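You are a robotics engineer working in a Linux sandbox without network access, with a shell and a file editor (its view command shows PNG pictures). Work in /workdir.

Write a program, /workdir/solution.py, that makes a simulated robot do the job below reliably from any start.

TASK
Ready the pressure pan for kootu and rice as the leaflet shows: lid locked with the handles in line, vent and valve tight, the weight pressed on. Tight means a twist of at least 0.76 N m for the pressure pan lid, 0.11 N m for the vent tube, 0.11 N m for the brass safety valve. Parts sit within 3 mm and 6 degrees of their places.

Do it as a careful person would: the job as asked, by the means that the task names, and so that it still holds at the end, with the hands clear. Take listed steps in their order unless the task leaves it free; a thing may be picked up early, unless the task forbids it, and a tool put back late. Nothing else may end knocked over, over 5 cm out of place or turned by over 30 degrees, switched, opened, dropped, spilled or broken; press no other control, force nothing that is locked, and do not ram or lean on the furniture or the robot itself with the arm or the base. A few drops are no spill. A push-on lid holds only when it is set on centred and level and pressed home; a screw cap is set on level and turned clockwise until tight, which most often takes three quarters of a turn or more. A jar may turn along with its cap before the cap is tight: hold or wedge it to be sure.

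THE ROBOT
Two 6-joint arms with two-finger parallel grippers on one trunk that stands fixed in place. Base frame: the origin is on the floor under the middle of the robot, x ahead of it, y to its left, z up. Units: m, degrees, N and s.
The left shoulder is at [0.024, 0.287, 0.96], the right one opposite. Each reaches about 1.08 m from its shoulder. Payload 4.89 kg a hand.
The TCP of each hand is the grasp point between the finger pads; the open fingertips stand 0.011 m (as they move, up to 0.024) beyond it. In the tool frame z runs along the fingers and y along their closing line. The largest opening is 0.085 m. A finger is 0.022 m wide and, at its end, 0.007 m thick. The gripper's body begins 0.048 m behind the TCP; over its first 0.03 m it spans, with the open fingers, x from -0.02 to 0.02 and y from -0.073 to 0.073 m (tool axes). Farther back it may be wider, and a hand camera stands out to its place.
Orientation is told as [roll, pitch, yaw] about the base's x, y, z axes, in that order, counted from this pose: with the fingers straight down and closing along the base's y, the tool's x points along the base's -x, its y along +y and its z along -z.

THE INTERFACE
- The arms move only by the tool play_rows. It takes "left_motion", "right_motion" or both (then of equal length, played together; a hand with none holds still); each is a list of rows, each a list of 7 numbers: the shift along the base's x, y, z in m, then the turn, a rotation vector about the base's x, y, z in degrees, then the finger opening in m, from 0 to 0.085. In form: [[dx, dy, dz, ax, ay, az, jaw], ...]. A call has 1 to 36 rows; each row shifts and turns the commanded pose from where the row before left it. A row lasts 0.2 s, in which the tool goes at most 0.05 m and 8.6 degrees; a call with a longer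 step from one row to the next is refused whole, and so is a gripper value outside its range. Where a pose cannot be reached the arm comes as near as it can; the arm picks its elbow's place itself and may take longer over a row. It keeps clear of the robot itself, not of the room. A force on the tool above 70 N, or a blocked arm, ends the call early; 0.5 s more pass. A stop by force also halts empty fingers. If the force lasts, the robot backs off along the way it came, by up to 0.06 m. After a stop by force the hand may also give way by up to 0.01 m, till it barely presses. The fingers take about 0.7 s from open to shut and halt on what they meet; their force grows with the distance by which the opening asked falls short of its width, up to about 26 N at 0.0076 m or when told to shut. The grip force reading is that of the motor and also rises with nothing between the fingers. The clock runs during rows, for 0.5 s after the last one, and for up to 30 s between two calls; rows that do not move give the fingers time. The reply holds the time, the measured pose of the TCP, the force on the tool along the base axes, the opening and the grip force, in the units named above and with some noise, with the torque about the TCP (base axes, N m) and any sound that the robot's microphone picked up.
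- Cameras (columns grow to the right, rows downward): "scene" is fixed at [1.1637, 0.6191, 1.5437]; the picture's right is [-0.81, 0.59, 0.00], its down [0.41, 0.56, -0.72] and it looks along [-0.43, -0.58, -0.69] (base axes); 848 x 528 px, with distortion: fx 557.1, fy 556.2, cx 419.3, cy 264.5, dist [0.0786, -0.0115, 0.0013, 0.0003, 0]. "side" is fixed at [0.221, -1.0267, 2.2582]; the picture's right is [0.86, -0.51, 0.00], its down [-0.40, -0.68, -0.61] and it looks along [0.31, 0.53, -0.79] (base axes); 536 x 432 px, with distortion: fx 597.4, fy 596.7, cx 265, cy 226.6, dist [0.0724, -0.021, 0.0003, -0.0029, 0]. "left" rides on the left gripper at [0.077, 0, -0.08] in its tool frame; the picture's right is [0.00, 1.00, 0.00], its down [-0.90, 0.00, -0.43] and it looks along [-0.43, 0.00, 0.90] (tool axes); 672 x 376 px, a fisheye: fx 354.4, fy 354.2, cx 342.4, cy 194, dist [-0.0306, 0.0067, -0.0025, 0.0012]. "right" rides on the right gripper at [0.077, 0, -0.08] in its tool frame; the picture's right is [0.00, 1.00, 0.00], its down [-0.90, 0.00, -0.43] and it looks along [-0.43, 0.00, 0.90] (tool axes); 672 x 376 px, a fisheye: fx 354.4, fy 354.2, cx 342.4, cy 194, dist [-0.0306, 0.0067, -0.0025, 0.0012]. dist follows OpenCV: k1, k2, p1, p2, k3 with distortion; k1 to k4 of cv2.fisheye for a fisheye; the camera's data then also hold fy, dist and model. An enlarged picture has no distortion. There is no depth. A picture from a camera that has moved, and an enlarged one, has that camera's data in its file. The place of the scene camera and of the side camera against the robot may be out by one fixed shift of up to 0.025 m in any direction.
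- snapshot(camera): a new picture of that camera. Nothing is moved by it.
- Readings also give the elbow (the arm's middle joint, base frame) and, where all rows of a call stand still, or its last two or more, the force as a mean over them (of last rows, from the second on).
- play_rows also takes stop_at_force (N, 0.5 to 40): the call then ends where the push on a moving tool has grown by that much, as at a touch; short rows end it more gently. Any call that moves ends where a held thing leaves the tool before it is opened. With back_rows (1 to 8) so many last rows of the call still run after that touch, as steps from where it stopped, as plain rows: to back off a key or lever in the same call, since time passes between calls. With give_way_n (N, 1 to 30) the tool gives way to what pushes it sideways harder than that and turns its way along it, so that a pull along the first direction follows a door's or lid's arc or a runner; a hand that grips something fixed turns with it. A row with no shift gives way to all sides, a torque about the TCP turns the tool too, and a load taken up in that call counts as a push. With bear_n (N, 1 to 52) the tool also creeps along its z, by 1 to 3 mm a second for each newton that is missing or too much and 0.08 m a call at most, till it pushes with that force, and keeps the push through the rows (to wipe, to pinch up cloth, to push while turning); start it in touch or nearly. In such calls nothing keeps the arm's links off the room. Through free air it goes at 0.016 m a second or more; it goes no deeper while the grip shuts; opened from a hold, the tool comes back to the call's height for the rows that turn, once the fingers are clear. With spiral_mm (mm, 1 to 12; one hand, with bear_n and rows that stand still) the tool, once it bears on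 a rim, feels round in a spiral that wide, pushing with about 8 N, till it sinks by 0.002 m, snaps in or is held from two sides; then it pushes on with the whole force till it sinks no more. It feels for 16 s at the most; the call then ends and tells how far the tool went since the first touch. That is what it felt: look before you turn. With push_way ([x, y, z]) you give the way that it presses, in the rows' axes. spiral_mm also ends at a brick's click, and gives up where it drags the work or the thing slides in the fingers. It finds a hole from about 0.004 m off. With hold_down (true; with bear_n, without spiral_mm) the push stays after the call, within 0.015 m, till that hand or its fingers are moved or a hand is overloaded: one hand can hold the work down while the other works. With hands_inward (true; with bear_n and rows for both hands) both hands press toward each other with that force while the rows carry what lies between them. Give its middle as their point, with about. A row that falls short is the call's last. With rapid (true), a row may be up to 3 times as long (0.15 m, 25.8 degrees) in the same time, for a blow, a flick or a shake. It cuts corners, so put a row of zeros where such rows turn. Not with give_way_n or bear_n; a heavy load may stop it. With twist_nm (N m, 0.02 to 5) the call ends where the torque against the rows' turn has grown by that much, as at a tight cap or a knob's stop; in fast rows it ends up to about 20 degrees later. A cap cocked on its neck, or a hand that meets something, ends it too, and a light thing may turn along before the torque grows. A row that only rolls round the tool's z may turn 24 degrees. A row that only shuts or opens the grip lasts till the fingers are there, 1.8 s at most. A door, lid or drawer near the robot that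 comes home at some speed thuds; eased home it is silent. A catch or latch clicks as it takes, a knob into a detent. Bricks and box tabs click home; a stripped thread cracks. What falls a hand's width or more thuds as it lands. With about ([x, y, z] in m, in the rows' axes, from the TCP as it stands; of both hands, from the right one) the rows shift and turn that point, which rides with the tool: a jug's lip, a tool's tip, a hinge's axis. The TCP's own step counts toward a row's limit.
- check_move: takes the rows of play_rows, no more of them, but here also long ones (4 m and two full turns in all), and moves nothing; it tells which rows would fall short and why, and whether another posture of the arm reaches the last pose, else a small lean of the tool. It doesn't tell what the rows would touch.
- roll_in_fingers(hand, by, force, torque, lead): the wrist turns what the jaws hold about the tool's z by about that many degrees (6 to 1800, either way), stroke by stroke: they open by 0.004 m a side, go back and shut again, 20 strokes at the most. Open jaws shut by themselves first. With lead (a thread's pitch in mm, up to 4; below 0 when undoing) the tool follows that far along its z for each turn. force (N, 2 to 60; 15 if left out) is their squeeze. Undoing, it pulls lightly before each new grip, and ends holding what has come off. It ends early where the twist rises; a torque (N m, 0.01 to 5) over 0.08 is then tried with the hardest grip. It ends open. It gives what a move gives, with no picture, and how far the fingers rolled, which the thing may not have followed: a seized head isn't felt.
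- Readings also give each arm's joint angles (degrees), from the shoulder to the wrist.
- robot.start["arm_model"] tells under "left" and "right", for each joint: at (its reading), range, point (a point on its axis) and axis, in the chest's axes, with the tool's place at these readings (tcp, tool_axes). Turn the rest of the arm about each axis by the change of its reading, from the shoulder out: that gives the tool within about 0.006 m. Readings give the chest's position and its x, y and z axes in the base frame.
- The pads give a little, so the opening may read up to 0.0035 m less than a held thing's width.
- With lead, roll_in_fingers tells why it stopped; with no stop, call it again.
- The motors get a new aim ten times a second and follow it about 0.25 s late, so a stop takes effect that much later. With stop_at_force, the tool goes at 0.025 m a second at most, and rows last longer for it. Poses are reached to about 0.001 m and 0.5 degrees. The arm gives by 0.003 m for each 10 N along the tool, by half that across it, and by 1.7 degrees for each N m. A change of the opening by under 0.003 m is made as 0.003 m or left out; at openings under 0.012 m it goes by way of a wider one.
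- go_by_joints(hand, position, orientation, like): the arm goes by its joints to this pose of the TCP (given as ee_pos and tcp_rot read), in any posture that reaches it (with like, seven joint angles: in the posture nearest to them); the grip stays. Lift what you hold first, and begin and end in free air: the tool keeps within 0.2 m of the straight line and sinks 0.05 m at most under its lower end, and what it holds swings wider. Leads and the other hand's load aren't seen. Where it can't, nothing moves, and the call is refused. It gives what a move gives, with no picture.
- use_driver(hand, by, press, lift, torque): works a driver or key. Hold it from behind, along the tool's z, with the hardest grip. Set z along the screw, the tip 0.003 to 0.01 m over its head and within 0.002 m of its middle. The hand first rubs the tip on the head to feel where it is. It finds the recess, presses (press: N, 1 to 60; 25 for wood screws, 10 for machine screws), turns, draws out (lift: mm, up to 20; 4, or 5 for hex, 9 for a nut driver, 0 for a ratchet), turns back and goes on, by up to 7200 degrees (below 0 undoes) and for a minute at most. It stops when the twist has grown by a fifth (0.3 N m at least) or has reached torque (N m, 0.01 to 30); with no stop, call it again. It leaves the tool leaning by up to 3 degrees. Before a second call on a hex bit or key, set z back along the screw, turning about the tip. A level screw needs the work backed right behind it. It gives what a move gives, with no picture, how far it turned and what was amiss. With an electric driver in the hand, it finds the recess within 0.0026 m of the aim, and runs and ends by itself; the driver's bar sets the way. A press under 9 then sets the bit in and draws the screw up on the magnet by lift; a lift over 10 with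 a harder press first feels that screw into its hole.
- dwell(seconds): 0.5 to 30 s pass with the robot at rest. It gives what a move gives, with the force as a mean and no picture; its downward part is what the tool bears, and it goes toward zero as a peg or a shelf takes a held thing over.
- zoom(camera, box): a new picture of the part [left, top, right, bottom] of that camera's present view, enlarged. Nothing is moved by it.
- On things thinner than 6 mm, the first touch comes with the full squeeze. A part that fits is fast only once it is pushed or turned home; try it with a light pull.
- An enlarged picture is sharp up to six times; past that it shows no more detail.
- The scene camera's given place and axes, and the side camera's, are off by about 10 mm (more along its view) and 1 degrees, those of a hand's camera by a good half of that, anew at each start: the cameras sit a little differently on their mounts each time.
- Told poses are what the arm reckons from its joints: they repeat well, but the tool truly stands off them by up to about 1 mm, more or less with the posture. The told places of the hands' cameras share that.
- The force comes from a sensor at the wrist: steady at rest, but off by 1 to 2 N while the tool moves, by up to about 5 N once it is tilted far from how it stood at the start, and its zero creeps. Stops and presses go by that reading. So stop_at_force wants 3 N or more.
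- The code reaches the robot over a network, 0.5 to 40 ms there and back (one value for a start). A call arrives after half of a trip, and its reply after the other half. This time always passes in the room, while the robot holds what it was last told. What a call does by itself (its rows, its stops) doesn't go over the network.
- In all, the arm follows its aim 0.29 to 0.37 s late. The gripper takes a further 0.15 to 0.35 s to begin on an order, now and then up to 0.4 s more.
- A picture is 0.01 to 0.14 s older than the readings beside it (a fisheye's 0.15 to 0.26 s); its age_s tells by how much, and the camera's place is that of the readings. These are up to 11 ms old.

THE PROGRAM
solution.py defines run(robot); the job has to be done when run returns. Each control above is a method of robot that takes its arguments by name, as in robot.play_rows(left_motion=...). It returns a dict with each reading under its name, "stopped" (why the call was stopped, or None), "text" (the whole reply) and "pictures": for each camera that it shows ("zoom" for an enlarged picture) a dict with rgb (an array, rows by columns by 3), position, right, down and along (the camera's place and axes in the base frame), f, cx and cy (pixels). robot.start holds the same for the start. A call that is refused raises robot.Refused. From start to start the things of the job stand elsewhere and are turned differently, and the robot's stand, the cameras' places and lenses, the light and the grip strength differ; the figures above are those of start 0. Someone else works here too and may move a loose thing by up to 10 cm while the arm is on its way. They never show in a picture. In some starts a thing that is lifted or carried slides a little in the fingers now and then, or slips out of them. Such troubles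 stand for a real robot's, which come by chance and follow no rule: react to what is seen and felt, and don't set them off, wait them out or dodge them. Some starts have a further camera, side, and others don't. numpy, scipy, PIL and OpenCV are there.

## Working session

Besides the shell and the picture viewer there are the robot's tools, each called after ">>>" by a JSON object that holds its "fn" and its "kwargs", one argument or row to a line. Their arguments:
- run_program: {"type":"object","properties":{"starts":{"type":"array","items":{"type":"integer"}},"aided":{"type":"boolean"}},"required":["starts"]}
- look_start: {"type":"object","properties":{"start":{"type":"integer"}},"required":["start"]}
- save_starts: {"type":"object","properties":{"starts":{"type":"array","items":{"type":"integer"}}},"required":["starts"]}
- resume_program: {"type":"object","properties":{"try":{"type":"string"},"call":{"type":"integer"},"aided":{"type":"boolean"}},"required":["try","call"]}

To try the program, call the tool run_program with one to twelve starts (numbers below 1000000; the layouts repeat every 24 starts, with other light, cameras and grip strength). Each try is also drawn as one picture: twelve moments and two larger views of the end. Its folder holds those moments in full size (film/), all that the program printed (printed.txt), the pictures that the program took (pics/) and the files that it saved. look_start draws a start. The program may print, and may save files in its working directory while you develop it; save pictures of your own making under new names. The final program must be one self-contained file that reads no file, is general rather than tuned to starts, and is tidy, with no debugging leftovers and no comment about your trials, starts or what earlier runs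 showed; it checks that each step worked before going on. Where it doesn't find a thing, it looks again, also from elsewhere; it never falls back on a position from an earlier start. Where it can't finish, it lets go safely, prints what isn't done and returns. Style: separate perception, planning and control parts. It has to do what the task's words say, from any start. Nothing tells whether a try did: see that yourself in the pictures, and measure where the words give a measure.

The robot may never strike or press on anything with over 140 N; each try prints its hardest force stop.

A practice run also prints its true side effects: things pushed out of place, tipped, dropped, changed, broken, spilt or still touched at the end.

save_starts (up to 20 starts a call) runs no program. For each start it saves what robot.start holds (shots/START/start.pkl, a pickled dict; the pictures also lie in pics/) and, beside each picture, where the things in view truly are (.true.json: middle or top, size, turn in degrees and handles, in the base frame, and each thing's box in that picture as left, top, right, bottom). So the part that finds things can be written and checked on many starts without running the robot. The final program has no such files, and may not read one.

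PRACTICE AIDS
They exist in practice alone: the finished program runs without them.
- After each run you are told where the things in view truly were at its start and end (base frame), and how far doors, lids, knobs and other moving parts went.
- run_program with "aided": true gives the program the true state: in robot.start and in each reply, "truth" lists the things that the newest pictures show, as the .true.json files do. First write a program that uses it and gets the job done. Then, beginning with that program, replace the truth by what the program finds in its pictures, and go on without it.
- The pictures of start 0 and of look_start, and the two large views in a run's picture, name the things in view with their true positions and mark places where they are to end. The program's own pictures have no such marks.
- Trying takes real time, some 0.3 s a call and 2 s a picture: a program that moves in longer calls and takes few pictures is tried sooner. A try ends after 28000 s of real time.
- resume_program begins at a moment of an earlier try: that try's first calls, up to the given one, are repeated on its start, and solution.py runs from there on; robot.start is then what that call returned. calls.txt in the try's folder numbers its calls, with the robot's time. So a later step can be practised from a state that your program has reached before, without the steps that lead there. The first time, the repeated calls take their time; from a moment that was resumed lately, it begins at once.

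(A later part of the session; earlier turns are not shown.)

>>> {"fn": "run_program", "kwargs": {
  "starts": [526,527,528,529,530,531,532,533,534,535,536,537]
}}

```text
start 526: the program ran to its end; ended at 860 s after 343 calls; force stops 0; side effects: none; picture: runs/064_start526/film.png
truly, at the start (base frame, m): pressure pan middle [0.857, -0.051, 0.796], turned -180.0 degrees; lifting trivet middle [0.763, -0.283, 0.794], turned -87.0 degrees; rice pan middle [0.763, -0.482, 0.766], turned -87.0 degrees; cabbage pan middle [0.936, -0.293, 0.766], turned -87.0 degrees; flat pan cover middle [0.935, -0.473, 0.755], turned -87.0 degrees; red washer middle [0.734, 0.415, 0.754], turned -90.0 degrees; black washer middle [0.735, 0.275, 0.754], turned -90.0 degrees; pressure pan lid middle [0.895, 0.277, 0.769], turned -90.0 degrees; vent tube middle [0.734, 0.345, 0.765], turned -90.0 degrees; brass safety valve middle [0.735, 0.205, 0.752], turned -90.0 degrees; small whistle weight middle [0.736, 0.135, 0.767], turned -90.0 degrees; teal tray middle [0.845, -0.377, 0.746], turned -87.0 degrees; teal tray middle [0.845, 0.276, 0.748], turned -90.0 degrees
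truly, at the end (base frame, m): pressure pan middle [0.85, -0.045, 0.796], turned 178.0 degrees; lifting trivet middle [0.916, -0.047, 0.795], turned -2.0 degrees; rice pan middle [0.917, -0.049, 0.774], turned -89.0 degrees; cabbage pan middle [0.917, -0.048, 0.813], turned -89.0 degrees; flat pan cover middle [0.916, -0.047, 0.841], turned -88.0 degrees; red washer middle [0.916, -0.048, 0.884], turned -103.0 degrees; black washer middle [0.966, -0.048, 0.883], turned -34.0 degrees; pressure pan lid middle [0.852, -0.046, 0.87], turned 179.0 degrees; vent tube middle [0.916, -0.047, 0.906], turned -32.0 degrees; brass safety valve middle [0.966, -0.048, 0.892], turned 7.0 degrees; small whistle weight middle [0.916, -0.047, 0.928], turned 41.0 degrees
Trouble: the cover slipped out of the fingers.
Trouble: the lid caught on its way down.
Trouble: the lid slipped out of the fingers.
The lid is locked with 1.34 N m, 2.0 degrees off the line.
The vent tube is down on its washer and holds 0.18 N m.
The safety valve is down on its washer and holds 0.18 N m.
The pressure pan is ready.

start 527: the program ran to its end; ended at 858 s after 342 calls; force stops 0; side effects: none; picture: runs/064_start527/film.png
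truly, at the start (base frame, m): pressure pan middle [0.862, 0.05, 0.796], turned -180.0 degrees; lifting trivet middle [0.774, -0.172, 0.794], turned -89.0 degrees; rice pan middle [0.766, -0.37, 0.766], turned -89.0 degrees; cabbage pan middle [0.947, -0.188, 0.766], turned -89.0 degrees; flat pan cover middle [0.939, -0.368, 0.755], turned -89.0 degrees; red washer middle [0.734, 0.497, 0.754], turned -88.0 degrees; black washer middle [0.738, 0.357, 0.754], turned -88.0 degrees; pressure pan lid middle [0.898, 0.362, 0.769], turned -88.0 degrees; vent tube middle [0.736, 0.427, 0.765], turned -88.0 degrees; brass safety valve middle [0.74, 0.287, 0.752], turned -88.0 degrees; small whistle weight middle [0.742, 0.217, 0.767], turned -88.0 degrees; teal tray middle [0.848, 0.36, 0.748], turned -88.0 degrees
truly, at the end (base frame, m): pressure pan middle [0.857, 0.051, 0.796], turned 180.0 degrees; lifting trivet middle [0.923, 0.05, 0.795], turned 179.0 degrees; rice pan middle [0.924, 0.051, 0.774], turned -90.0 degrees; cabbage pan middle [0.923, 0.051, 0.813], turned -77.0 degrees; flat pan cover middle [0.924, 0.051, 0.841], turned -90.0 degrees; red washer middle [0.924, 0.051, 0.884], turned -33.0 degrees; black washer middle [0.974, 0.05, 0.883], turned -32.0 degrees; pressure pan lid middle [0.859, 0.051, 0.87], turned 180.0 degrees; vent tube middle [0.923, 0.051, 0.906], turned -42.0 degrees; brass safety valve middle [0.973, 0.05, 0.892], turned -86.0 degrees; small whistle weight middle [0.923, 0.051, 0.928], turned -49.0 degrees
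Trouble: the trivet slipped out of the fingers.
The lid is locked with 1.42 N m, 1.0 degrees off the line.
The vent tube is down on its washer and holds 0.18 N m.
The safety valve is down on its washer and holds 0.18 N m.
The pressure pan is ready.

start 528: the program ran to its end; ended at 893 s after 356 calls; force stops 0; side effects: none; picture: runs/064_start528/film.png
truly, at the start (base frame, m): pressure pan middle [0.854, -0.048, 0.796], turned -177.0 degrees; lifting trivet middle [0.768, -0.277, 0.794], turned -91.0 degrees; rice pan middle [0.753, -0.475, 0.766], turned -91.0 degrees; cabbage pan middle [0.941, -0.3, 0.766], turned -91.0 degrees; flat pan cover middle [0.926, -0.479, 0.755], turned -91.0 degrees; red washer middle [0.739, 0.417, 0.754], turned -91.0 degrees; black washer middle [0.737, 0.277, 0.754], turned -91.0 degrees; pressure pan lid middle [0.897, 0.275, 0.769], turned -91.0 degrees; vent tube middle [0.738, 0.347, 0.765], turned -91.0 degrees; brass safety valve middle [0.735, 0.207, 0.752], turned -91.0 degrees; small whistle weight middle [0.734, 0.137, 0.767], turned -91.0 degrees; teal tray middle [0.844, -0.377, 0.746], turned -91.0 degrees
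truly, at the end (base frame, m): pressure pan middle [0.852, -0.045, 0.796], turned -178.0 degrees; lifting trivet middle [0.918, -0.042, 0.795], turned -178.0 degrees; rice pan middle [0.919, -0.044, 0.774], turned -90.0 degrees; cabbage pan middle [0.919, -0.042, 0.813], turned -90.0 degrees; flat pan cover middle [0.919, -0.042, 0.841], turned -90.0 degrees; red washer middle [0.918, -0.042, 0.884], turned -19.0 degrees; black washer middle [0.968, -0.041, 0.883], turned -39.0 degrees; pressure pan lid middle [0.854, -0.044, 0.87], turned -178.0 degrees; vent tube middle [0.918, -0.042, 0.906], turned -41.0 degrees; brass safety valve middle [0.968, -0.041, 0.892], turned -7.0 degrees; small whistle weight middle [0.918, -0.042, 0.928], turned 40.0 degrees
Trouble: the lid is not seen well in the fingers.
The lid is locked with 1.45 N m, 1.8 degrees off the line.
Trouble: the vent tube is not seen well in the fingers.
The vent tube is down on its washer and holds 0.18 N m.
The safety valve is down on its washer and holds 0.18 N m.
The pressure pan is ready.

start 529: the program ran to its end; ended at 848 s after 345 calls; force stops 0; side effects: none; picture: runs/064_start529/film.png
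truly, at the start (base frame, m): pressure pan middle [0.862, -0.05, 0.796], turned -180.0 degrees; lifting trivet middle [0.766, -0.282, 0.794], turned -90.0 degrees; rice pan middle [0.758, -0.48, 0.766], turned -90.0 degrees; cabbage pan middle [0.94, -0.299, 0.766], turned -90.0 degrees; flat pan cover middle [0.931, -0.479, 0.755], turned -90.0 degrees; red washer middle [0.737, 0.405, 0.754], turned -90.0 degrees; black washer middle [0.737, 0.265, 0.754], turned -90.0 degrees; pressure pan lid middle [0.897, 0.266, 0.769], turned -90.0 degrees; vent tube middle [0.737, 0.335, 0.765], turned -90.0 degrees; brass safety valve middle [0.737, 0.195, 0.752], turned -90.0 degrees; small whistle weight middle [0.737, 0.125, 0.767], turned -90.0 degrees; teal tray middle [0.847, 0.265, 0.748], turned -90.0 degrees; teal tray middle [0.845, -0.38, 0.746], turned -90.0 degrees
truly, at the end (base frame, m): pressure pan middle [0.86, -0.047, 0.796], turned 179.0 degrees; lifting trivet middle [0.927, -0.047, 0.795], turned -2.0 degrees; rice pan middle [0.927, -0.049, 0.774], turned -92.0 degrees; cabbage pan middle [0.927, -0.048, 0.813], turned -90.0 degrees; flat pan cover middle [0.926, -0.048, 0.841], turned -91.0 degrees; red washer middle [0.927, -0.048, 0.884], turned -80.0 degrees; black washer middle [0.976, -0.049, 0.883], turned -34.0 degrees; pressure pan lid middle [0.862, -0.045, 0.87], turned 178.0 degrees; vent tube middle [0.927, -0.048, 0.906], turned -37.0 degrees; brass safety valve middle [0.977, -0.049, 0.892], turned 20.0 degrees; small whistle weight middle [0.927, -0.048, 0.928], turned 41.0 degrees
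Trouble: the trivet has slid in the fingers.
The lid is locked with 1.47 N m, -0.1 degrees off the line.
The vent tube is down on its washer and holds 0.18 N m.
The safety valve is down on its washer and holds 0.18 N m.
The pressure pan is ready.

start 530: the program ran to its end; ended at 781 s after 305 calls; force stops 0; side effects: none; picture: runs/064_start530/film.png
truly, at the start (base frame, m): pressure pan middle [0.85, -0.104, 0.796], turned 179.0 degrees; lifting trivet middle [0.763, -0.316, 0.794], turned -90.0 degrees; rice pan middle [0.753, -0.514, 0.766], turned -90.0 degrees; cabbage pan middle [0.936, -0.334, 0.766], turned -90.0 degrees; flat pan cover middle [0.926, -0.514, 0.755], turned -90.0 degrees; red washer middle [0.745, 0.365, 0.754], turned -92.0 degrees; black washer middle [0.741, 0.225, 0.754], turned -92.0 degrees; pressure pan lid middle [0.901, 0.221, 0.769], turned -92.0 degrees; vent tube middle [0.743, 0.295, 0.765], turned -92.0 degrees; brass safety valve middle [0.739, 0.155, 0.752], turned -92.0 degrees; small whistle weight middle [0.737, 0.085, 0.767], turned -92.0 degrees; teal tray middle [0.851, 0.222, 0.748], turned -92.0 degrees; teal tray middle [0.841, -0.414, 0.746], turned -90.0 degrees
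truly, at the end (base frame, m): pressure pan middle [0.846, -0.1, 0.796], turned 178.0 degrees; lifting trivet middle [0.912, -0.103, 0.795], turned 177.0 degrees; rice pan middle [0.912, -0.104, 0.774], turned -93.0 degrees; cabbage pan middle [0.912, -0.102, 0.813], turned -94.0 degrees; flat pan cover middle [0.912, -0.102, 0.841], turned -93.0 degrees; red washer middle [0.913, -0.103, 0.884], turned -83.0 degrees; black washer middle [0.963, -0.105, 0.883], turned -83.0 degrees; pressure pan lid middle [0.848, -0.1, 0.87], turned 178.0 degrees; vent tube middle [0.912, -0.103, 0.906], turned -35.0 degrees; brass safety valve middle [0.962, -0.105, 0.892], turned -98.0 degrees; small whistle weight middle [0.912, -0.103, 0.928], turned 54.0 degrees
The lid is locked with 1.54 N m, 0.6 degrees off the line.
The vent tube is down on its washer and holds 0.18 N m.
The safety valve is down on its washer and holds 0.18 N m.
The pressure pan is ready.

start 531: the program ran to its end; ended at 842 s after 332 calls; force stops 0; side effects: none; picture: runs/064_start531/film.png
truly, at the start (base frame, m): pressure pan middle [0.862, 0.0, 0.796], turned -180.0 degrees; lifting trivet middle [0.769, -0.217, 0.794], turned -90.0 degrees; rice pan middle [0.759, -0.415, 0.766], turned -90.0 degrees; cabbage pan middle [0.942, -0.235, 0.766], turned -90.0 degrees; flat pan cover middle [0.932, -0.415, 0.755], turned -90.0 degrees; red washer middle [0.734, 0.458, 0.754], turned -88.0 degrees; black washer middle [0.74, 0.318, 0.754], turned -88.0 degrees; pressure pan lid middle [0.899, 0.325, 0.769], turned -88.0 degrees; vent tube middle [0.737, 0.388, 0.765], turned -88.0 degrees; brass safety valve middle [0.742, 0.248, 0.752], turned -88.0 degrees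; small whistle weight middle [0.745, 0.178, 0.767], turned -88.0 degrees; teal tray middle [0.847, -0.315, 0.746], turned -90.0 degrees; teal tray middle [0.85, 0.322, 0.748], turned -88.0 degrees
truly, at the end (base frame, m): pressure pan middle [0.856, 0.003, 0.796], turned 179.0 degrees; lifting trivet middle [0.922, 0.002, 0.795], turned 178.0 degrees; rice pan middle [0.922, 0.001, 0.774], turned -91.0 degrees; cabbage pan middle [0.923, 0.001, 0.813], turned -92.0 degrees; flat pan cover middle [0.921, 0.002, 0.841], turned -92.0 degrees; red washer middle [0.923, 0.002, 0.884], turned -103.0 degrees; black washer middle [0.972, 0.0, 0.883], turned -31.0 degrees; pressure pan lid middle [0.858, 0.003, 0.87], turned 179.0 degrees; vent tube middle [0.923, 0.001, 0.906], turned -42.0 degrees; brass safety valve middle [0.973, 0.0, 0.892], turned 4.0 degrees; small whistle weight middle [0.923, 0.001, 0.928], turned 26.0 degrees
The lid is locked with 1.56 N m, 0.6 degrees off the line.
The vent tube is down on its washer and holds 0.18 N m.
The safety valve is down on its washer and holds 0.18 N m.
The pressure pan is ready.

start 532: the program ran to its end; ended at 787 s after 308 calls; force stops 0; side effects: none; picture: runs/064_start532/film.png
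truly, at the start (base frame, m): pressure pan middle [0.808, -0.113, 0.796], turned 180.0 degrees; lifting trivet middle [0.726, -0.324, 0.794], turned -91.0 degrees; rice pan middle [0.713, -0.522, 0.766], turned -91.0 degrees; cabbage pan middle [0.898, -0.344, 0.766], turned -91.0 degrees; flat pan cover middle [0.886, -0.524, 0.755], turned -91.0 degrees; red washer middle [0.69, 0.35, 0.754], turned -90.0 degrees; black washer middle [0.69, 0.21, 0.754], turned -90.0 degrees; pressure pan lid middle [0.85, 0.21, 0.769], turned -90.0 degrees; vent tube middle [0.69, 0.28, 0.765], turned -90.0 degrees; brass safety valve middle [0.69, 0.14, 0.752], turned -90.0 degrees; small whistle weight middle [0.689, 0.07, 0.767], turned -90.0 degrees; teal tray middle [0.802, -0.423, 0.746], turned -91.0 degrees
truly, at the end (base frame, m): pressure pan middle [0.806, -0.107, 0.796], turned 178.0 degrees; lifting trivet middle [0.873, -0.109, 0.795], turned 178.0 degrees; rice pan middle [0.873, -0.111, 0.774], turned -94.0 degrees; cabbage pan middle [0.873, -0.11, 0.813], turned -93.0 degrees; flat pan cover middle [0.873, -0.11, 0.841], turned -93.0 degrees; red washer middle [0.873, -0.11, 0.884], turned 35.0 degrees; black washer middle [0.922, -0.11, 0.883], turned -80.0 degrees; pressure pan lid middle [0.808, -0.108, 0.87], turned 179.0 degrees; vent tube middle [0.873, -0.109, 0.906], turned -38.0 degrees; brass safety valve middle [0.923, -0.11, 0.892], turned 5.0 degrees; small whistle weight middle [0.873, -0.109, 0.928], turned 41.0 degrees
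The lid is locked with 1.44 N m, 1.8 degrees off the line.
The vent tube is down on its washer and holds 0.18 N m.
The safety valve is down on its washer and holds 0.18 N m.
The pressure pan is ready.

start 533: the program ran to its end; ended at 791 s after 309 calls; force stops 0; side effects: none; picture: runs/064_start533/film.png
truly, at the start (base frame, m): pressure pan middle [0.751, -0.006, 0.796], turned 179.0 degrees; lifting trivet middle [0.653, -0.215, 0.794], turned -90.0 degrees; rice pan middle [0.643, -0.413, 0.766], turned -90.0 degrees; cabbage pan middle [0.826, -0.233, 0.766], turned -90.0 degrees; flat pan cover middle [0.816, -0.413, 0.755], turned -90.0 degrees; red washer middle [0.637, 0.455, 0.754], turned -90.0 degrees; black washer middle [0.637, 0.315, 0.754], turned -90.0 degrees; pressure pan lid middle [0.797, 0.316, 0.769], turned -90.0 degrees; vent tube middle [0.637, 0.385, 0.765], turned -90.0 degrees; brass safety valve middle [0.637, 0.245, 0.752], turned -90.0 degrees; small whistle weight middle [0.637, 0.175, 0.767], turned -90.0 degrees; teal tray middle [0.731, -0.313, 0.746], turned -90.0 degrees; teal tray middle [0.747, 0.315, 0.748], turned -90.0 degrees
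truly, at the end (base frame, m): pressure pan middle [0.751, -0.002, 0.796], turned 179.0 degrees; lifting trivet middle [0.817, -0.003, 0.795], turned 179.0 degrees; rice pan middle [0.817, -0.004, 0.774], turned -92.0 degrees; cabbage pan middle [0.817, -0.003, 0.813], turned -92.0 degrees; flat pan cover middle [0.818, -0.003, 0.841], turned -92.0 degrees; red washer middle [0.817, -0.003, 0.884], turned -79.0 degrees; black washer middle [0.868, -0.003, 0.883], turned -34.0 degrees; pressure pan lid middle [0.753, -0.002, 0.87], turned 179.0 degrees; vent tube middle [0.817, -0.003, 0.906], turned -35.0 degrees; brass safety valve middle [0.867, -0.004, 0.892], turned -87.0 degrees; small whistle weight middle [0.817, -0.003, 0.928], turned -35.0 degrees; teal tray middle [0.731, -0.313, 0.746], turned -90.0 degrees; teal tray middle [0.747, 0.315, 0.748], turned -90.0 degrees
The lid is locked with 1.32 N m, 0.8 degrees off the line.
The vent tube is down on its washer and holds 0.18 N m.
The safety valve is down on its washer and holds 0.18 N m.
The pressure pan is ready.

start 534: the program ran to its end; ended at 787 s after 308 calls; force stops 0; side effects: none; picture: runs/064_start534/film.png
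truly, at the start (base frame, m): pressure pan middle [0.798, 0.04, 0.796], turned -176.0 degrees; lifting trivet middle [0.718, -0.182, 0.794], turned -92.0 degrees; rice pan middle [0.701, -0.38, 0.766], turned -92.0 degrees; cabbage pan middle [0.89, -0.206, 0.766], turned -92.0 degrees; flat pan cover middle [0.874, -0.386, 0.755], turned -92.0 degrees; red washer middle [0.687, 0.505, 0.754], turned -90.0 degrees; black washer middle [0.687, 0.365, 0.754], turned -90.0 degrees; pressure pan lid middle [0.847, 0.366, 0.769], turned -90.0 degrees; vent tube middle [0.687, 0.435, 0.765], turned -90.0 degrees; brass safety valve middle [0.687, 0.295, 0.752], turned -90.0 degrees; small whistle weight middle [0.687, 0.225, 0.767], turned -90.0 degrees; teal tray middle [0.797, 0.365, 0.748], turned -90.0 degrees; teal tray middle [0.792, -0.283, 0.746], turned -92.0 degrees
truly, at the end (base frame, m): pressure pan middle [0.795, 0.041, 0.796], turned -177.0 degrees; lifting trivet middle [0.862, 0.045, 0.795], turned -178.0 degrees; rice pan middle [0.862, 0.043, 0.774], turned -88.0 degrees; cabbage pan middle [0.862, 0.044, 0.813], turned -90.0 degrees; flat pan cover middle [0.863, 0.044, 0.841], turned -90.0 degrees; red washer middle [0.862, 0.044, 0.884], turned 32.0 degrees; black washer middle [0.912, 0.046, 0.883], turned -37.0 degrees; pressure pan lid middle [0.798, 0.042, 0.87], turned -178.0 degrees; vent tube middle [0.862, 0.044, 0.906], turned -35.0 degrees; brass safety valve middle [0.912, 0.046, 0.892], turned -103.0 degrees; small whistle weight middle [0.862, 0.044, 0.928], turned -37.0 degrees
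The lid is locked with 1.37 N m, 2.2 degrees off the line.
The vent tube is down on its washer and holds 0.18 N m.
The safety valve is down on its washer and holds 0.18 N m.
The pressure pan is ready.

start 535: the program ran to its end; ended at 694 s after 369 calls; force stops 0; side effects: none; picture: runs/064_start535/film.png
truly, at the start (base frame, m): pressure pan middle [0.812, -0.05, 0.796], turned -180.0 degrees; lifting trivet middle [0.712, -0.282, 0.794], turned -86.0 degrees; rice pan middle [0.715, -0.48, 0.766], turned -86.0 degrees; cabbage pan middle [0.886, -0.289, 0.766], turned -86.0 degrees; flat pan cover middle [0.887, -0.469, 0.755], turned -86.0 degrees; red washer middle [0.693, 0.415, 0.754], turned -93.0 degrees; black washer middle [0.687, 0.275, 0.754], turned -93.0 degrees; pressure pan lid middle [0.847, 0.269, 0.769], turned -93.0 degrees; vent tube middle [0.69, 0.345, 0.765], turned -93.0 degrees; brass safety valve middle [0.684, 0.205, 0.752], turned -93.0 degrees; small whistle weight middle [0.681, 0.135, 0.767], turned -93.0 degrees; teal tray middle [0.796, -0.375, 0.746], turned -86.0 degrees
truly, at the end (base frame, m): pressure pan middle [0.812, -0.046, 0.796], turned 179.0 degrees; lifting trivet middle [0.879, -0.047, 0.795], turned 0.0 degrees; rice pan middle [0.879, -0.047, 0.774], turned -90.0 degrees; cabbage pan middle [0.879, -0.046, 0.813], turned -87.0 degrees; flat pan cover middle [0.879, -0.048, 0.841], turned -87.0 degrees; red washer middle [0.879, -0.046, 0.884], turned 7.0 degrees; black washer middle [0.687, 0.275, 0.754], turned -93.0 degrees; pressure pan lid middle [0.815, -0.045, 0.87], turned 179.0 degrees; vent tube middle [0.69, 0.345, 0.765], turned -93.0 degrees; brass safety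 valve middle [0.684, 0.205, 0.752], turned -93.0 degrees; small whistle weight middle [0.681, 0.135, 0.767], turned -93.0 degrees
The lid is locked with 1.36 N m, -0.0 degrees off the line.
Trouble: the red washer does not lie around its stud.
Trouble: the red washer was not found.
Trouble: the red washer was not found.
Trouble: the red washer was not found.
Trouble: the red washer was not found.
Trouble: the red washer was not found.
Stopped, since the red washer was not found. Not done: the red washer on its stud; the vent tube tight; the black washer on its stud; the safety valve tight; the weight pressed on.

start 536: the program ran to its end; ended at 841 s after 325 calls; force stops 0; side effects: none; picture: runs/064_start536/film.png
truly, at the start (base frame, m): pressure pan middle [0.857, -0.013, 0.796], turned -177.0 degrees; lifting trivet middle [0.775, -0.233, 0.794], turned -91.0 degrees; rice pan middle [0.76, -0.431, 0.766], turned -91.0 degrees; cabbage pan middle [0.947, -0.255, 0.766], turned -91.0 degrees; flat pan cover middle [0.933, -0.435, 0.755], turned -91.0 degrees; red washer middle [0.739, 0.448, 0.754], turned -89.0 degrees; black washer middle [0.742, 0.308, 0.754], turned -89.0 degrees; pressure pan lid middle [0.902, 0.311, 0.769], turned -89.0 degrees; vent tube middle [0.74, 0.378, 0.765], turned -89.0 degrees; brass safety valve middle [0.743, 0.238, 0.752], turned -89.0 degrees; small whistle weight middle [0.744, 0.168, 0.767], turned -89.0 degrees; teal tray middle [0.85, -0.333, 0.746], turned -91.0 degrees
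truly, at the end (base frame, m): pressure pan middle [0.856, -0.008, 0.796], turned -177.0 degrees; lifting trivet middle [0.922, -0.005, 0.795], turned -177.0 degrees; rice pan middle [0.923, -0.004, 0.774], turned -89.0 degrees; cabbage pan middle [0.923, -0.004, 0.813], turned -88.0 degrees; flat pan cover middle [0.923, -0.004, 0.841], turned -89.0 degrees; red washer middle [0.922, -0.005, 0.884], turned 34.0 degrees; black washer middle [0.972, -0.002, 0.883], turned -77.0 degrees; pressure pan lid middle [0.858, -0.008, 0.87], turned -177.0 degrees; vent tube middle [0.923, -0.004, 0.906], turned -30.0 degrees; brass safety valve middle [0.972, -0.002, 0.892], turned 23.0 degrees; small whistle weight middle [0.923, -0.004, 0.928], turned 41.0 degrees
The lid is locked with 1.38 N m, 0.8 degrees off the line.
The vent tube is down on its washer and holds 0.18 N m.
The safety valve is down on its washer and holds 0.18 N m.
The pressure pan is ready.

start 537: the program ran to its end; ended at 809 s after 326 calls; force stops 0; side effects: none; picture: runs/064_start537/film.png
truly, at the start (base frame, m): pressure pan middle [0.812, 0.1, 0.796], turned -180.0 degrees; lifting trivet middle [0.713, -0.112, 0.794], turned -92.0 degrees; rice pan middle [0.696, -0.31, 0.766], turned -92.0 degrees; cabbage pan middle [0.885, -0.136, 0.766], turned -92.0 degrees; flat pan cover middle [0.869, -0.316, 0.755], turned -92.0 degrees; red washer middle [0.687, 0.555, 0.754], turned -90.0 degrees; black washer middle [0.687, 0.415, 0.754], turned -90.0 degrees; pressure pan lid middle [0.847, 0.416, 0.769], turned -90.0 degrees; vent tube middle [0.687, 0.485, 0.765], turned -90.0 degrees; brass safety valve middle [0.687, 0.345, 0.752], turned -90.0 degrees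; small whistle weight middle [0.687, 0.275, 0.767], turned -90.0 degrees; teal tray middle [0.787, -0.213, 0.746], turned -92.0 degrees; teal tray middle [0.797, 0.415, 0.748], turned -90.0 degrees
truly, at the end (base frame, m): pressure pan middle [0.804, 0.1, 0.796], turned 179.0 degrees; lifting trivet middle [0.871, 0.099, 0.795], turned 178.0 degrees; rice pan middle [0.871, 0.099, 0.774], turned -93.0 degrees; cabbage pan middle [0.871, 0.1, 0.813], turned -94.0 degrees; flat pan cover middle [0.871, 0.1, 0.841], turned -94.0 degrees; red washer middle [0.871, 0.099, 0.884], turned 8.0 degrees; black washer middle [0.921, 0.098, 0.883], turned -35.0 degrees; pressure pan lid middle [0.806, 0.1, 0.87], turned 179.0 degrees; vent tube middle [0.871, 0.099, 0.906], turned -42.0 degrees; brass safety valve middle [0.921, 0.097, 0.892], turned 3.0 degrees; small whistle weight middle [0.871, 0.099, 0.928], turned -36.0 degrees
The lid is locked with 1.45 N m, 1.0 degrees off the line.
The vent tube is down on its washer and holds 0.18 N m.
The safety valve is down on its washer and holds 0.18 N m.
The pressure pan is ready.
```

```bash
cd /workdir; for s in 535 528 526; do mkdir -p tmp/keep/064_start$s; cp runs/064_start$s/pics/* tmp/keep/064_start$s/; done; ls runs/064_start535; ls runs/064_start535/pics | grep png | tr '\n' ' '; grep -n -e zoom -e snapshot runs/064_start535/calls.txt | sed -n 45,66p | cut -c1-160
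```

```text
calls.txt
film
film.png
pics
printed.txt
solution.py
000_left.png 000_right.png 000_scene.png 000_side.png 004_right.png 007_zoom.png 010_zoom.png 012_zoom.png 015_zoom.png 017_zoom.png 020_zoom.png 022_zoom.png 025_right.png 027_right.png 030_zoom.png 032_right.png 035_zoom.png 037_right.png 047_zoom.png 049_right.png 052_zoom.png 054_right.png 061_right.png 071_zoom.png 074_zoom.png 076_zoom.png 079_right.png 081_zoom.png 083_right.png 090_right.png 099_zoom.png 102_zoom.png 111_zoom.png 114_zoom.png 116_zoom.png 118_right.png 124_right.png 133_zoom.png 136_zoom.png 138_zoom.png 140_right.png 146_right.png 157_zoom.png 159_zoom.png 163_left.png 165_zoom.png 167_zoom.png 170_zoom.png 172_zoom.png 174_zoom.png 176_zoom.png 178_zoom.png 181_zoom.png 183_right.png 185_zoom.png 187_right.png 192_zoom.png 194_zoom.png 196_zoom.png 198_left.png 204_left.png 213_zoom.png 216_zoom.png 246_zoom.png 248_zoom.png 250_zoom.png 252_zoom.png 254_zoom.png 260_zoom.png 270_zoom.png 274_zoom.png 276_zoom.png 278_zoom.png 280_left.png 282_left.png 284_left.png 286_left.png 288_left.png 290_left.png 293_left.png 295_left.png 297_zoom.png 300_zoom.png 302_zoom.png 304_zoom.png 306_left.png 308_left.png 310_left.png 313_left.png 315_left.png 317_left.png 319_left.png 321_left.png 323_zoom.png 325_zoom.png 328_zoom.png 330_zoom.png 332_zoom.png 335_left.png 337_left.png 339_left.png 341_left.png 343_left.png 345_left.png 347_left.png 349_left.png 351_zoom.png 354_zoom.png 357_zoom.png 359_zoom.png 361_left.png 363_left.png 365_left.png 367_left.png 369_left.png 371_left.png 373_left.png 375_left.png 377_zoom.png 380_zoom.png 383_zoom.png 385_zoom.png 387_zoom.png 389_left.png 391_left.png 393_left.png 395_left.png 397_left.png 399_left.png 401_left.png 404_left.png 406_zoom.png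 141:141 311.2 s zoom
143:143 315.0 s zoom
145:145 318.7 s zoom
147:147 322.1 s zoom
149:149 326.6 s zoom
151:151 329.9 s snapshot
153:153 333.0 s zoom
155:155 337.3 s snapshot
159:159 346.7 s zoom
161:161 350.9 s zoom
163:163 355.1 s zoom
165:165 357.9 s snapshot
170:170 368.7 s snapshot
179:179 386.3 s zoom
181:181 388.2 s zoom
209:209 433.5 s zoom
211:211 436.7 s zoom
213:213 439.0 s zoom
215:215 443.6 s zoom
217:217 448.1 s zoom
222:222 459.1 s zoom
232:232 479.9 s zoom
```

```bash
cd /workdir; cat src/3_perception.py
```

```text
# ======================================================================================
# Perception: shapes are found by their colours and edges, then fitted to the edges
# ======================================================================================

USUAL_TINT = vec(0.055, 0, -0.085)      # of grey under the room's warm light: log of r, g, b over g


def ramp(value, low, high):
    return np.clip((value - low) / (high - low), 0.0, 1.0)


def told_pose(picture):
    axes = np.column_stack([picture["right"], picture["down"], picture["along"]])
    return Pose(picture["position"], Rotation.from_matrix(axes).as_matrix())


def to_pixels(picture, points):
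    """Where points given in a hand camera's own axes lie in its picture."""
    flat = points[..., :2] / np.maximum(points[..., 2:], 1e-4)
    if picture.get("model") == "fisheye":
        radius = norm(flat)[..., None] + 1e-9
        angle = np.arctan(radius)
        flat = flat * angle * np.polyval([*picture["dist"][::-1], 1.0], angle ** 2) / radius
    return flat * [picture["f"], picture.get("fy", picture["f"])] + [picture["cx"], picture["cy"]]


def meets_box(origin, rays, low, high):
    """Which of the stretches from origin to origin + ray pass through a box."""
    rays = np.where(np.abs(rays) < 1e-9, 1e-9, rays)
    a, b = (low - origin) / rays, (high - origin) / rays
    enter, leave = np.minimum(a, b).max(-1), np.maximum(a, b).min(-1)
    return (enter < leave) & (enter < 1) & (leave > 0)


def white_balance(picture, tool, opening):
    """The gains that undo a hand camera's colour cast, from all that looks as grey as its finger pads."""
    rgb = np.log(cv2.GaussianBlur(picture["rgb"].astype(np.float32), (0, 0), 1.5) + 4)
    tint = rgb - rgb[..., 1:2]
    pads = tool @ grid(span(0.008, 0.002), [-opening / 2, opening / 2], np.arange(-0.02, 0.006, 0.002))
    pixels = to_pixels(picture, told_pose(picture).inverse() @ pads)
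    column, row = np.clip(pixels, 0, vec(*rgb.shape[1::-1]) - 1).astype(int).T
    unlike = norm(tint - np.median(tint[row, column], 0))
    grey = np.median(tint[unlike <= max(0.13, np.percentile(unlike, 20))], 0)
    return np.exp(USUAL_TINT - grey).astype(np.float32)


class View:
    """A picture from a hand camera, with the camera's corrected pose and what blocks its sight."""

    DIRECTIONS = 8

    def __init__(self, picture, correction, tool, opening, gains=1):
        self.picture, self.tool, self.opening, self.gains = picture, tool, opening, gains
        self.camera = told_pose(picture) @ correction
        self.size = vec(*picture["rgb"].shape[1::-1])
        self.blocked = np.zeros(picture["rgb"].shape[:2], np.uint8)

    def project(self, points):
        return to_pixels(self.picture, (points - self.camera.p) @ self.camera.R)

    def pixel_size(self, point):
        return norm(point - self.camera.p) / self.picture["f"]

    def block(self, shape, pose):
        """Leave out of later fits the part of the picture that a thing covers."""
        rims = np.vstack([circlet(shape.radius + 0.0007, z, 24) for z in (0, shape.height)])
        pixels = np.clip(self.project(pose @ rims), -5000, 5000).astype(np.int32)
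        cv2.fillConvexPoly(self.blocked, cv2.convexHull(pixels), 1)

    def inside(self, pixels):
        return ((pixels > 3) & (pixels < self.size - 4)).all(-1)

    def nearest(self, image, pixels):
        index = np.clip(np.rint(pixels), 0, self.size - 1).astype(int)
        return image[index[..., 1], index[..., 0]]

    def shows(self, points):
        """Which points lie in the picture and are hidden neither by the hand nor by its load."""
        pixels = self.project(points)
        seen = self.inside(pixels) & (self.nearest(self.blocked, pixels) == 0)
        eye = self.tool.inverse() @ self.camera.p
        rays = (points - self.camera.p) @ self.tool.R
        tip, half = fingertip(self.opening), self.opening / 2
        for side in (vec(1, 1, 1), vec(1, -1, 1)):
            for low, high in (((-0.0118, half - 0.0005, -0.05), (0.0118, half + 0.014, tip + 0.001)),
                              ((-0.02, half, -0.05), (0.02, half + 0.032, tip - 0.037)),
                              ((-0.02, min(half, 0.006), -0.1), (0.02, 0.075, tip - 0.052)),
                              ((-0.02, 0, -0.1), (0.02, 0.075, -0.042))):
                seen &= ~meets_box(eye, rays, side * low, side * high)
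        return seen

    @cached_property
    def colours(self):
        """For each colour, how surely each pixel has it."""
        rgb = cv2.GaussianBlur(self.picture["rgb"].astype(np.float32), (0, 0), 1.0) * self.gains
        r, g, b = np.moveaxis(rgb, -1, 0)
        redness, yellowness = (r - g) / (r + g + 12), (g - b) / (g + b + 12)
        plain = ramp(redness, -0.17, -0.07)
        grey = plain * ramp(redness, 0.17, 0.10) * ramp(yellowness, 0.22, 0.13)
        brightness = rgb.max(-1)
        around = cv2.blur(brightness, (int(0.16 * self.picture["f"]),) * 2)
        return {"plain": plain, "grey": grey, "teal": (1 - plain) * ramp(yellowness, 0.3, 0.15),
                "black": grey * ramp(brightness, 115, 75), "spot": ramp(brightness / (around + 1), 0.75, 0.55),
                "steel": grey * ramp(brightness, 55, 90), "red": ramp(redness, 0.17, 0.30),
                "brass": ramp(yellowness, 0.12, 0.28) * ramp(redness, -0.02, 0.03)
                * ramp(redness, 0.28, 0.2),
                "green": ramp(yellowness, 0.1, 0.2) * ramp(redness, 0.06, 0.02),
                "wood": ramp(redness, 0.04, 0.07) * ramp(yellowness, 0.10, 0.15)}

    def colour_match(self, patches, places, rotation):
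        """How well a shape's coloured points match the picture at each of many places."""
        match = np.ones(len(places))
        for colour, points in patches:
            pixels = self.project(places[:, None] + points @ rotation.T)
            value = self.nearest(self.colours[colour.split()[-1]], pixels)
            value = 1 - value if colour.startswith("not") else value
            known = self.inside(pixels)
            if len(places) < 200:
                known = self.shows(places[:, None] + points @ rotation.T)
            match *= ((value * known).sum(1) + 0.3) / (known.sum(1) + 0.6)
        return match

    def brightness(self, points):
        return np.median(self.nearest(self.picture["rgb"], self.project(points)).max(-1))

    @cached_property
    def gradients(self):
        """The colour gradient's tensor at each pixel, and the strength of a faint true edge."""
        rgb = cv2.GaussianBlur(self.picture["rgb"].astype(np.float32), (0, 0), 0.9)
        gx, gy = (cv2.Scharr(rgb, cv2.CV_32F, *order) / 32 for order in ((1, 0), (0, 1)))
        tensor = np.dstack([(gx * gx).sum(-1), (gx * gy).sum(-1), (gy * gy).sum(-1)])
        grain = np.sqrt(np.percentile(tensor[::4, ::4, 0] + tensor[::4, ::4, 2], 30))
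        return tensor, 2.0 + 1.5 * grain

    def across(self, tensor, nx, ny):
        """The strength of an edge with that normal, in faint edges."""
        xx, xy, yy = tensor[..., 0], tensor[..., 1], tensor[..., 2]
        normal = xx * nx * nx + 2 * xy * nx * ny + yy * ny * ny
        return np.sqrt(np.maximum(normal - 3 * (xx + yy - normal), 0)) / self.gradients[1]

    @cached_property
    def edge_maps(self):
        angles = np.arange(self.DIRECTIONS, dtype=np.float32) * np.pi / self.DIRECTIONS
        strengths = [self.across(self.gradients[0], np.cos(a), np.sin(a)) for a in angles]
        return np.dstack([s / (s + 2) for s in strengths]).astype(np.float32)

    def normals(self, points, tangents):
        along = unit(self.project(points + 1e-4 * tangents) - self.project(points))
        return along[..., ::-1] * [1, -1]

    def edge_match(self, maps, points, tangents):
        """The mean edge strength under each row of points."""
        pixels, normals = self.project(points), self.normals(points, tangents)
        angle = np.arctan2(normals[..., 1], normals[..., 0])
        direction = np.rint(angle * self.DIRECTIONS / np.pi).astype(int) % self.DIRECTIONS
        index = np.clip(np.rint(pixels), 0, self.size - 1).astype(int)
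        strengths = maps[index[..., 1], index[..., 0], direction] * self.inside(pixels)
        return strengths.sum(-1) / max(1, strengths.shape[-1])

    def soft_edge_maps(self, blur):
        return cv2.GaussianBlur(self.edge_maps, (0, 0), max(0.6, blur))

    def outline(self, shape, pose):
        """The shape's edge points that this picture shows, and their tangents."""
        points, tangents = shape.samples(pose.inverse() @ self.camera.p)
        points, tangents = pose @ points, tangents @ pose.R.T
        seen = self.shows(points)
        return points[seen], tangents[seen], seen.mean()

    def edge_offsets(self, points, tangents, reach):
        """For each point: its normal, the way to the edge near it (pixels), that edge's strength."""
        normals = self.normals(points, tangents)
        steps = span(2.5 * reach + 1, 0.5)
        probe = (self.project(points)[:, None] + steps[:, None] * normals[:, None]).astype(np.float32)
        tensor = cv2.remap(self.gradients[0], probe[..., 0], probe[..., 1], cv2.INTER_LINEAR)
        strength = self.across(tensor, normals[:, :1], normals[:, 1:])
        before, here, after = strength[:, :-4], strength[:, 2:-2], strength[:, 4:]
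        peak = (here >= strength[:, 1:-3]) & (here >= strength[:, 3:-1])
        merit = peak * here / (here + 3) * np.exp(-0.5 * (steps[2:-2] / reach) ** 2)
        best = np.arange(len(points)), merit.argmax(1)
        bend = np.minimum(before[best] - 2 * here[best] + after[best], -1e-3)
        fine = np.clip(0.5 * (before[best] - after[best]) / bend, -0.6, 0.6)
        return normals, steps[2:-2][best[1]] + fine, here[best] * peak[best]


class Fit:
    """A shape's pose as fitted, with the share of its edges and colours that the pictures bear out."""

    def __init__(self, shape, pose, views):
        self.shape, self.pose, hits, shown = shape, pose, [np.zeros(1)], []
        for view in views:
            points, tangents, share = view.outline(shape, pose)
            shown.append(share)
            if len(points):
                slack = 0.9 + 0.00012 / view.pixel_size(pose.p)
                _, offsets, strength = view.edge_offsets(points, tangents, slack)
                hits.append((np.abs(offsets) < slack) * ramp(strength, 0.5, 1.3))
        self.edges = np.concatenate(hits).mean() * ramp(max(shown), 0.1, 0.3)
        self.colours = max(view.colour_match(shape.colours + shape.marks, pose.p[None], pose.R)[0]
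                           for view in views)
        self.merit = self.edges * np.sqrt(self.colours)
        self.good = self.edges > 0.38
        self.sure = self.edges * ramp(max(shown), 0.2, 0.5) > 0.44 and self.colours > 0.3


def best_first(fits):
    return sorted(fits, key=lambda fit: -fit.merit)


# How far a fit may stray from its guess: shifts along x, y, z and turns about them
RESTING = (0.01, 0.01, 0.0003, 0.1, 0.1, 10)
UPRIGHT = (0.01, 0.01, 0.003, 0.2, 0.2, 10)
LOOSE = (0.01, 0.01, 0.006, 6, 6, 10)
ASKEW = (0.02, 0.02, 0.012, 1, 1, 10)         # while the camera's place on its mount is not known


def refine(views, shape, pose, freedom=RESTING, first_reach=3.0, frame=None):
    """Move a shape from a near guess onto the edges in the views."""
    frame = frame or Pose(pose @ shape.pivot)
    spread = vec(*freedom[:5], freedom[5] if shape.period else 0.01)
    guess, pivot, state = frame.inverse() @ pose, frame.p, np.zeros(6)
    for reach in np.geomspace(first_reach, 1.0, 7):
        stiffness, pull = np.diag(spread ** -2), -state / spread ** 2
        for view in views:
            points, tangents, _ = view.outline(shape, pose)
            if len(points) < 8:
                continue
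            normals, offsets, strength = view.edge_offsets(points, tangents, reach)
            pixels = view.project(points)
            slope = np.stack([((view.project(points + 1e-5 * axis) - pixels) * normals).sum(1) / 1e-5
                              for axis in frame.R.T], 1)
            levers = frame.inverse() @ points - state[:3]
            jacobian = np.hstack([slope, np.radians(np.cross(levers, slope))])
            noise = 0.3 + 0.00005 / view.pixel_size(pivot)
            weight = strength ** 2 / (strength ** 2 + 1) / (1 + (offsets / (0.7 * reach)) ** 2) ** 2
            weight *= min(1.0, 30 / len(points)) / noise ** 2
            stiffness += jacobian.T @ (jacobian * weight[:, None])
            pull += jacobian.T @ (weight * offsets)
        state = state + np.linalg.solve(stiffness, pull)
        pose = frame @ Pose(state[:3], turn(state[3:])) @ guess
    return Fit(shape, pose, views)


def best_apart(places, scores, distance, count):
    """The indices of the best scores whose places lie apart."""
    scores, chosen = scores.copy(), []
    while len(chosen) < count and scores.max() > 0:
        chosen.append(scores.argmax())
        scores[norm(places - places[chosen[-1]]) < distance] = 0
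    return chosen


def locate(view, shape, guess, within=0.008, yaw_within=0.0, freedom=RESTING, heights=(0.0,), lean=0.0):
    """Find a shape near a guessed pose; with lean, also propped up on one side by up to that angle."""
    pixel = view.pixel_size(guess @ shape.pivot)
    step = max(1.5 * pixel, within / (8 if lean else 12))
    maps = view.soft_edge_maps(0.45 * step / pixel)
    shifts = grid(span(within, step), span(within, step), heights)
    yaw_step = min(8.0, np.degrees(1.5 * step / shape.radius))
    turns = grid(span(lean, 4), span(lean, 4), span(min(yaw_within, shape.period / 2), yaw_step))
    poses, tried, scores = [], [], []
    for angles in turns[norm(turns[:, :2]) <= 1.15 * lean]:
        pose = (guess @ level_pose([0, 0, 0], angles[2])).turned(turn(angles * [1, 1, 0]), guess @ shape.pivot)
        pose = pose.raised(shape.radius * np.radians(norm(angles[:2])))
        points, tangents, _ = view.outline(shape, pose)
        if len(points) < 8:
            continue
        every = len(points) // 110 + 1
        edges = view.edge_match(maps, points[::every] + shifts[:, None], tangents[::every])
        colours = view.colour_match(shape.colours + shape.marks, pose.p + shifts, pose.R)
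        poses.append(pose)
        tried.append(np.c_[shifts, np.tile(angles * [step / 3, step / 3, step / yaw_step], (len(shifts), 1))])
        scores.append(edges * (0.15 + colours))
    if not poses:
        return Fit(shape, guess, [view])
    tried = np.vstack(tried)
    starts = best_apart(tried, np.concatenate(scores), 2.5 * step, 2 + len(heights) + int(lean))
    return max((refine([view], shape, poses[k // len(shifts)].shifted(tried[k, :3]), freedom,
                       max(2.5, step / pixel)) for k in starts), key=lambda fit: fit.merit)


def toppled_pose(view, form, guess, heights):
    """Find a toppled fitting near a guess. Its rough outline is much alike after a quarter turn."""
    rough = locate(view, form, guess, 0.018, 180).pose.at_height(guess.p[2])
    return max((locate(view, form, rough @ level_pose([0, 0, 0], angle), 0.005, 6, RESTING, heights)
                for angle in range(0, form.period or 1, 90)), key=lambda fit: fit.merit)


def resting_pose(view, shape, guess):
    """Find a loose thing near a guess: at that height or a step lower; level, toppled or leaning."""
    heights = np.unique(np.minimum(vec(shape.rest_z, TRAY_Z, TABLE_Z) - shape.rest_z, 0))
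    level = locate(view, shape, guess, 0.018, 30 if shape.small else 6, RESTING, heights)
    if level.edges > 0.6 or shape is PAN:
        return level
    if shape.small:
        toppled = [toppled_pose(view, form, guess, heights) for form in TOPPLED.get(shape, ())]
        return max([level] + [fit for fit in toppled if fit.edges > 0.55], key=lambda fit: fit.merit)
    leaning = locate(view, shape, guess.raised(heights[0]), 0.016, 6, LOOSE, (0.0, 0.004), lean=8)
    leaning = locate(view, shape, leaning.pose, 0.002, 180 if shape is TRIVET else 3, LOOSE)
    return leaning if leaning.edges > level.edges + 0.12 else level


def leaning_pose(views, shape, pose):
    """Fit a thing seen from two sides; it is taken to lean only where that fits clearly better."""
    pivot = pose @ shape.pivot
    reach = 0.003 / views[0].pixel_size(pivot)
    level = refine(views, shape, pose, UPRIGHT, reach / 2)
    leaning = max((refine(views, shape, pose.turned(turn(lean), pivot), LOOSE, reach)
                   for lean in circlet(6, 0)), key=lambda fit: fit.edges)
    return (leaning if leaning.edges > level.edges + 0.08 else level).pose


def held_pose(view, shape, guess, pinch, sag):
    """Find a held thing. It may sag by some degrees, and may have slid or swung between the pads."""
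    pixel = view.pixel_size(pinch.p)
    maps, reach = view.soft_edge_maps(0.0004 / pixel), max(2.5, 0.0006 / pixel)

    def best_fit(swings, slides, freedom, count):
        tried, scores, shifts = [guess], [np.full(1, 1e-6)], slides @ pinch.R.T
        for angles in grid(span(sag, 1.5), swings, [0]):
            pose = guess.turned(turn(pinch.R @ angles), pinch.p)
            points, tangents, _ = view.outline(shape, pose)
            if len(points) >= 8:
                every = len(points) // 110 + 1
                scores.append(view.edge_match(maps, points[::every] + shifts[:, None], tangents[::every]))
                tried += [pose.shifted(shift) for shift in shifts]
        places = np.array([np.r_[pose.p, 0.02 * pose.R[:, 2]] for pose in tried])
        return max((refine([view], shape, tried[k], freedom, reach, pinch)
                    for k in best_apart(places, np.concatenate(scores), 0.0015, count)),
                   key=lambda fit: fit.edges - 8 * norm(fit.pose.p - guess.p))

    give, play = 0.05 + sag / 3, 0.0001 if shape.small else 0.001
    kept = best_fit([0], grid(span(0.001, 0.0005), [0], span(play, 0.001)),
                    (0.0007, 0.0005, play, give, give, give), 3)
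    if kept.edges > 0.7:
        return kept
    slid = best_fit(span(24, 6 if shape.height + shape.radius < 0.03 else 2),
                    grid(span(0.008, 0.0008), [0], np.arange(-0.004, 0.013, 0.0016)),
                    (0.0015, 0.0005, 0.002, give, 2, give), 5)
    return slid if slid.edges > kept.edges + 0.2 else kept


def candidates(view, shape, z, count=3):
    """The likeliest level poses of a shape that rests at height z anywhere in a wide view."""
    step = 0.0025 if shape.small else 0.004
    ahead = view.camera.R[:, 2]
    middle = view.camera.p + ahead * (z - view.camera.p[2]) / min(ahead[2], -0.3)
    places = grid(middle[0] + span(0.27, step), middle[1] + span(0.36, step), [z])
    places = places[view.shows(places + shape.pivot)]
    if not len(places):
        return []
    colours = view.colour_match(shape.colours, places, np.eye(3))
    likely = np.argsort(-colours)[:600 if shape.small else 9000]
    places, scores = places[likely], colours[likely]
    if not shape.small:
        points, tangents = shape.samples(UP, round_only=True)
        maps = view.soft_edge_maps(0.45 * step / view.pixel_size(middle))
        scores = scores * view.edge_match(maps, places[:, None] + points[::3], tangents[::3])
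    return best_first(locate(view, shape, Pose(places[k]), step, 180, UPRIGHT)
                      for k in best_apart(places, scores, min(0.03, 1.5 * shape.radius), count))


def turned_by_marks(view, shape, pose):
    """The pose, turned about its axis to where the view shows the shape's marks, if it does."""
    options = [pose @ level_pose([0, 0, 0], angle) for angle in range(0, 360, 2)]
    points = np.vstack([points for _, points in shape.marks])
    match = np.array([view.colour_match(shape.marks, one.p[None], one.R)[0] * view.shows(one @ points).mean()
                      for one in options])
    return options[sum(np.roll(match, k) for k in (-1, 0, 1)).argmax()] if match.max() > 0.6 else pose


def turned_by_edges(view, shape, pose, within):
    """The pose, turned about its axis to where the shape's edges match the view best."""
    maps = view.soft_edge_maps(0.0006 / view.pixel_size(pose.p))
    return max((pose @ level_pose([0, 0, 0], angle) for angle in span(within, 0.5)),
               key=lambda one: view.edge_match(maps, *view.outline(shape, one)[:2]))


def calibrate(sightings, shape):
    """The camera's true pose against its told one, from views of one resting thing.

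    Gives the correction, the thing's pose and the misfit of the worst view (m).
    """
    matches = []
    for view, fit in sightings:
        points, tangents, _ = view.outline(shape, fit.pose)
        normals, offsets, strength = view.edge_offsets(points, tangents, 1.2)
        sure = (strength > 1) & (np.abs(offsets) < 2)
        pixels = view.project(points) + normals * offsets[:, None]
        matches.append((view, told_pose(view.picture), fit.pose.inverse() @ points[sure],
                        pixels[sure], normals[sure] * view.pixel_size(fit.pose.p)))
    first = sightings[0][1].pose

    def unpack(x):
        return (Pose(x[:3], turn(x[3:6])),
                level_pose(first.at_height(shape.rest_z).p + x[6:9], first.yaw + x[9]))

    def misfits(x):
        correction, pose = unpack(x)
        return [((to_pixels(view.picture, (told @ correction).inverse() @ (pose @ points)) - pixels)
                 * normals).sum(1) for view, told, points, pixels, normals in matches]

    spread = vec(*[0.006] * 3, *[0.7] * 3, 0.02, 0.02, 0.0005, 3 if shape.period else 0.01)
    solved = least_squares(lambda x: np.concatenate(
        [m / (1e-4 * np.sqrt(len(m) / 6)) for m in misfits(x * spread)] + [x]), np.zeros(10))
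    worst = max(np.sqrt(np.mean(m ** 2)) for m in misfits(solved.x * spread))
    return (*unpack(solved.x * spread), worst)


def table_map(view, places):
    """For places at the table's height: whether the view shows them, shows wood, shows a tray."""
    pixels, seen = view.project(places), view.shows(places)
    return (seen, seen & (view.nearest(view.colours["wood"], pixels) > 0.5),
            seen & (view.nearest(view.colours["teal"], pixels) > 0.5))
```

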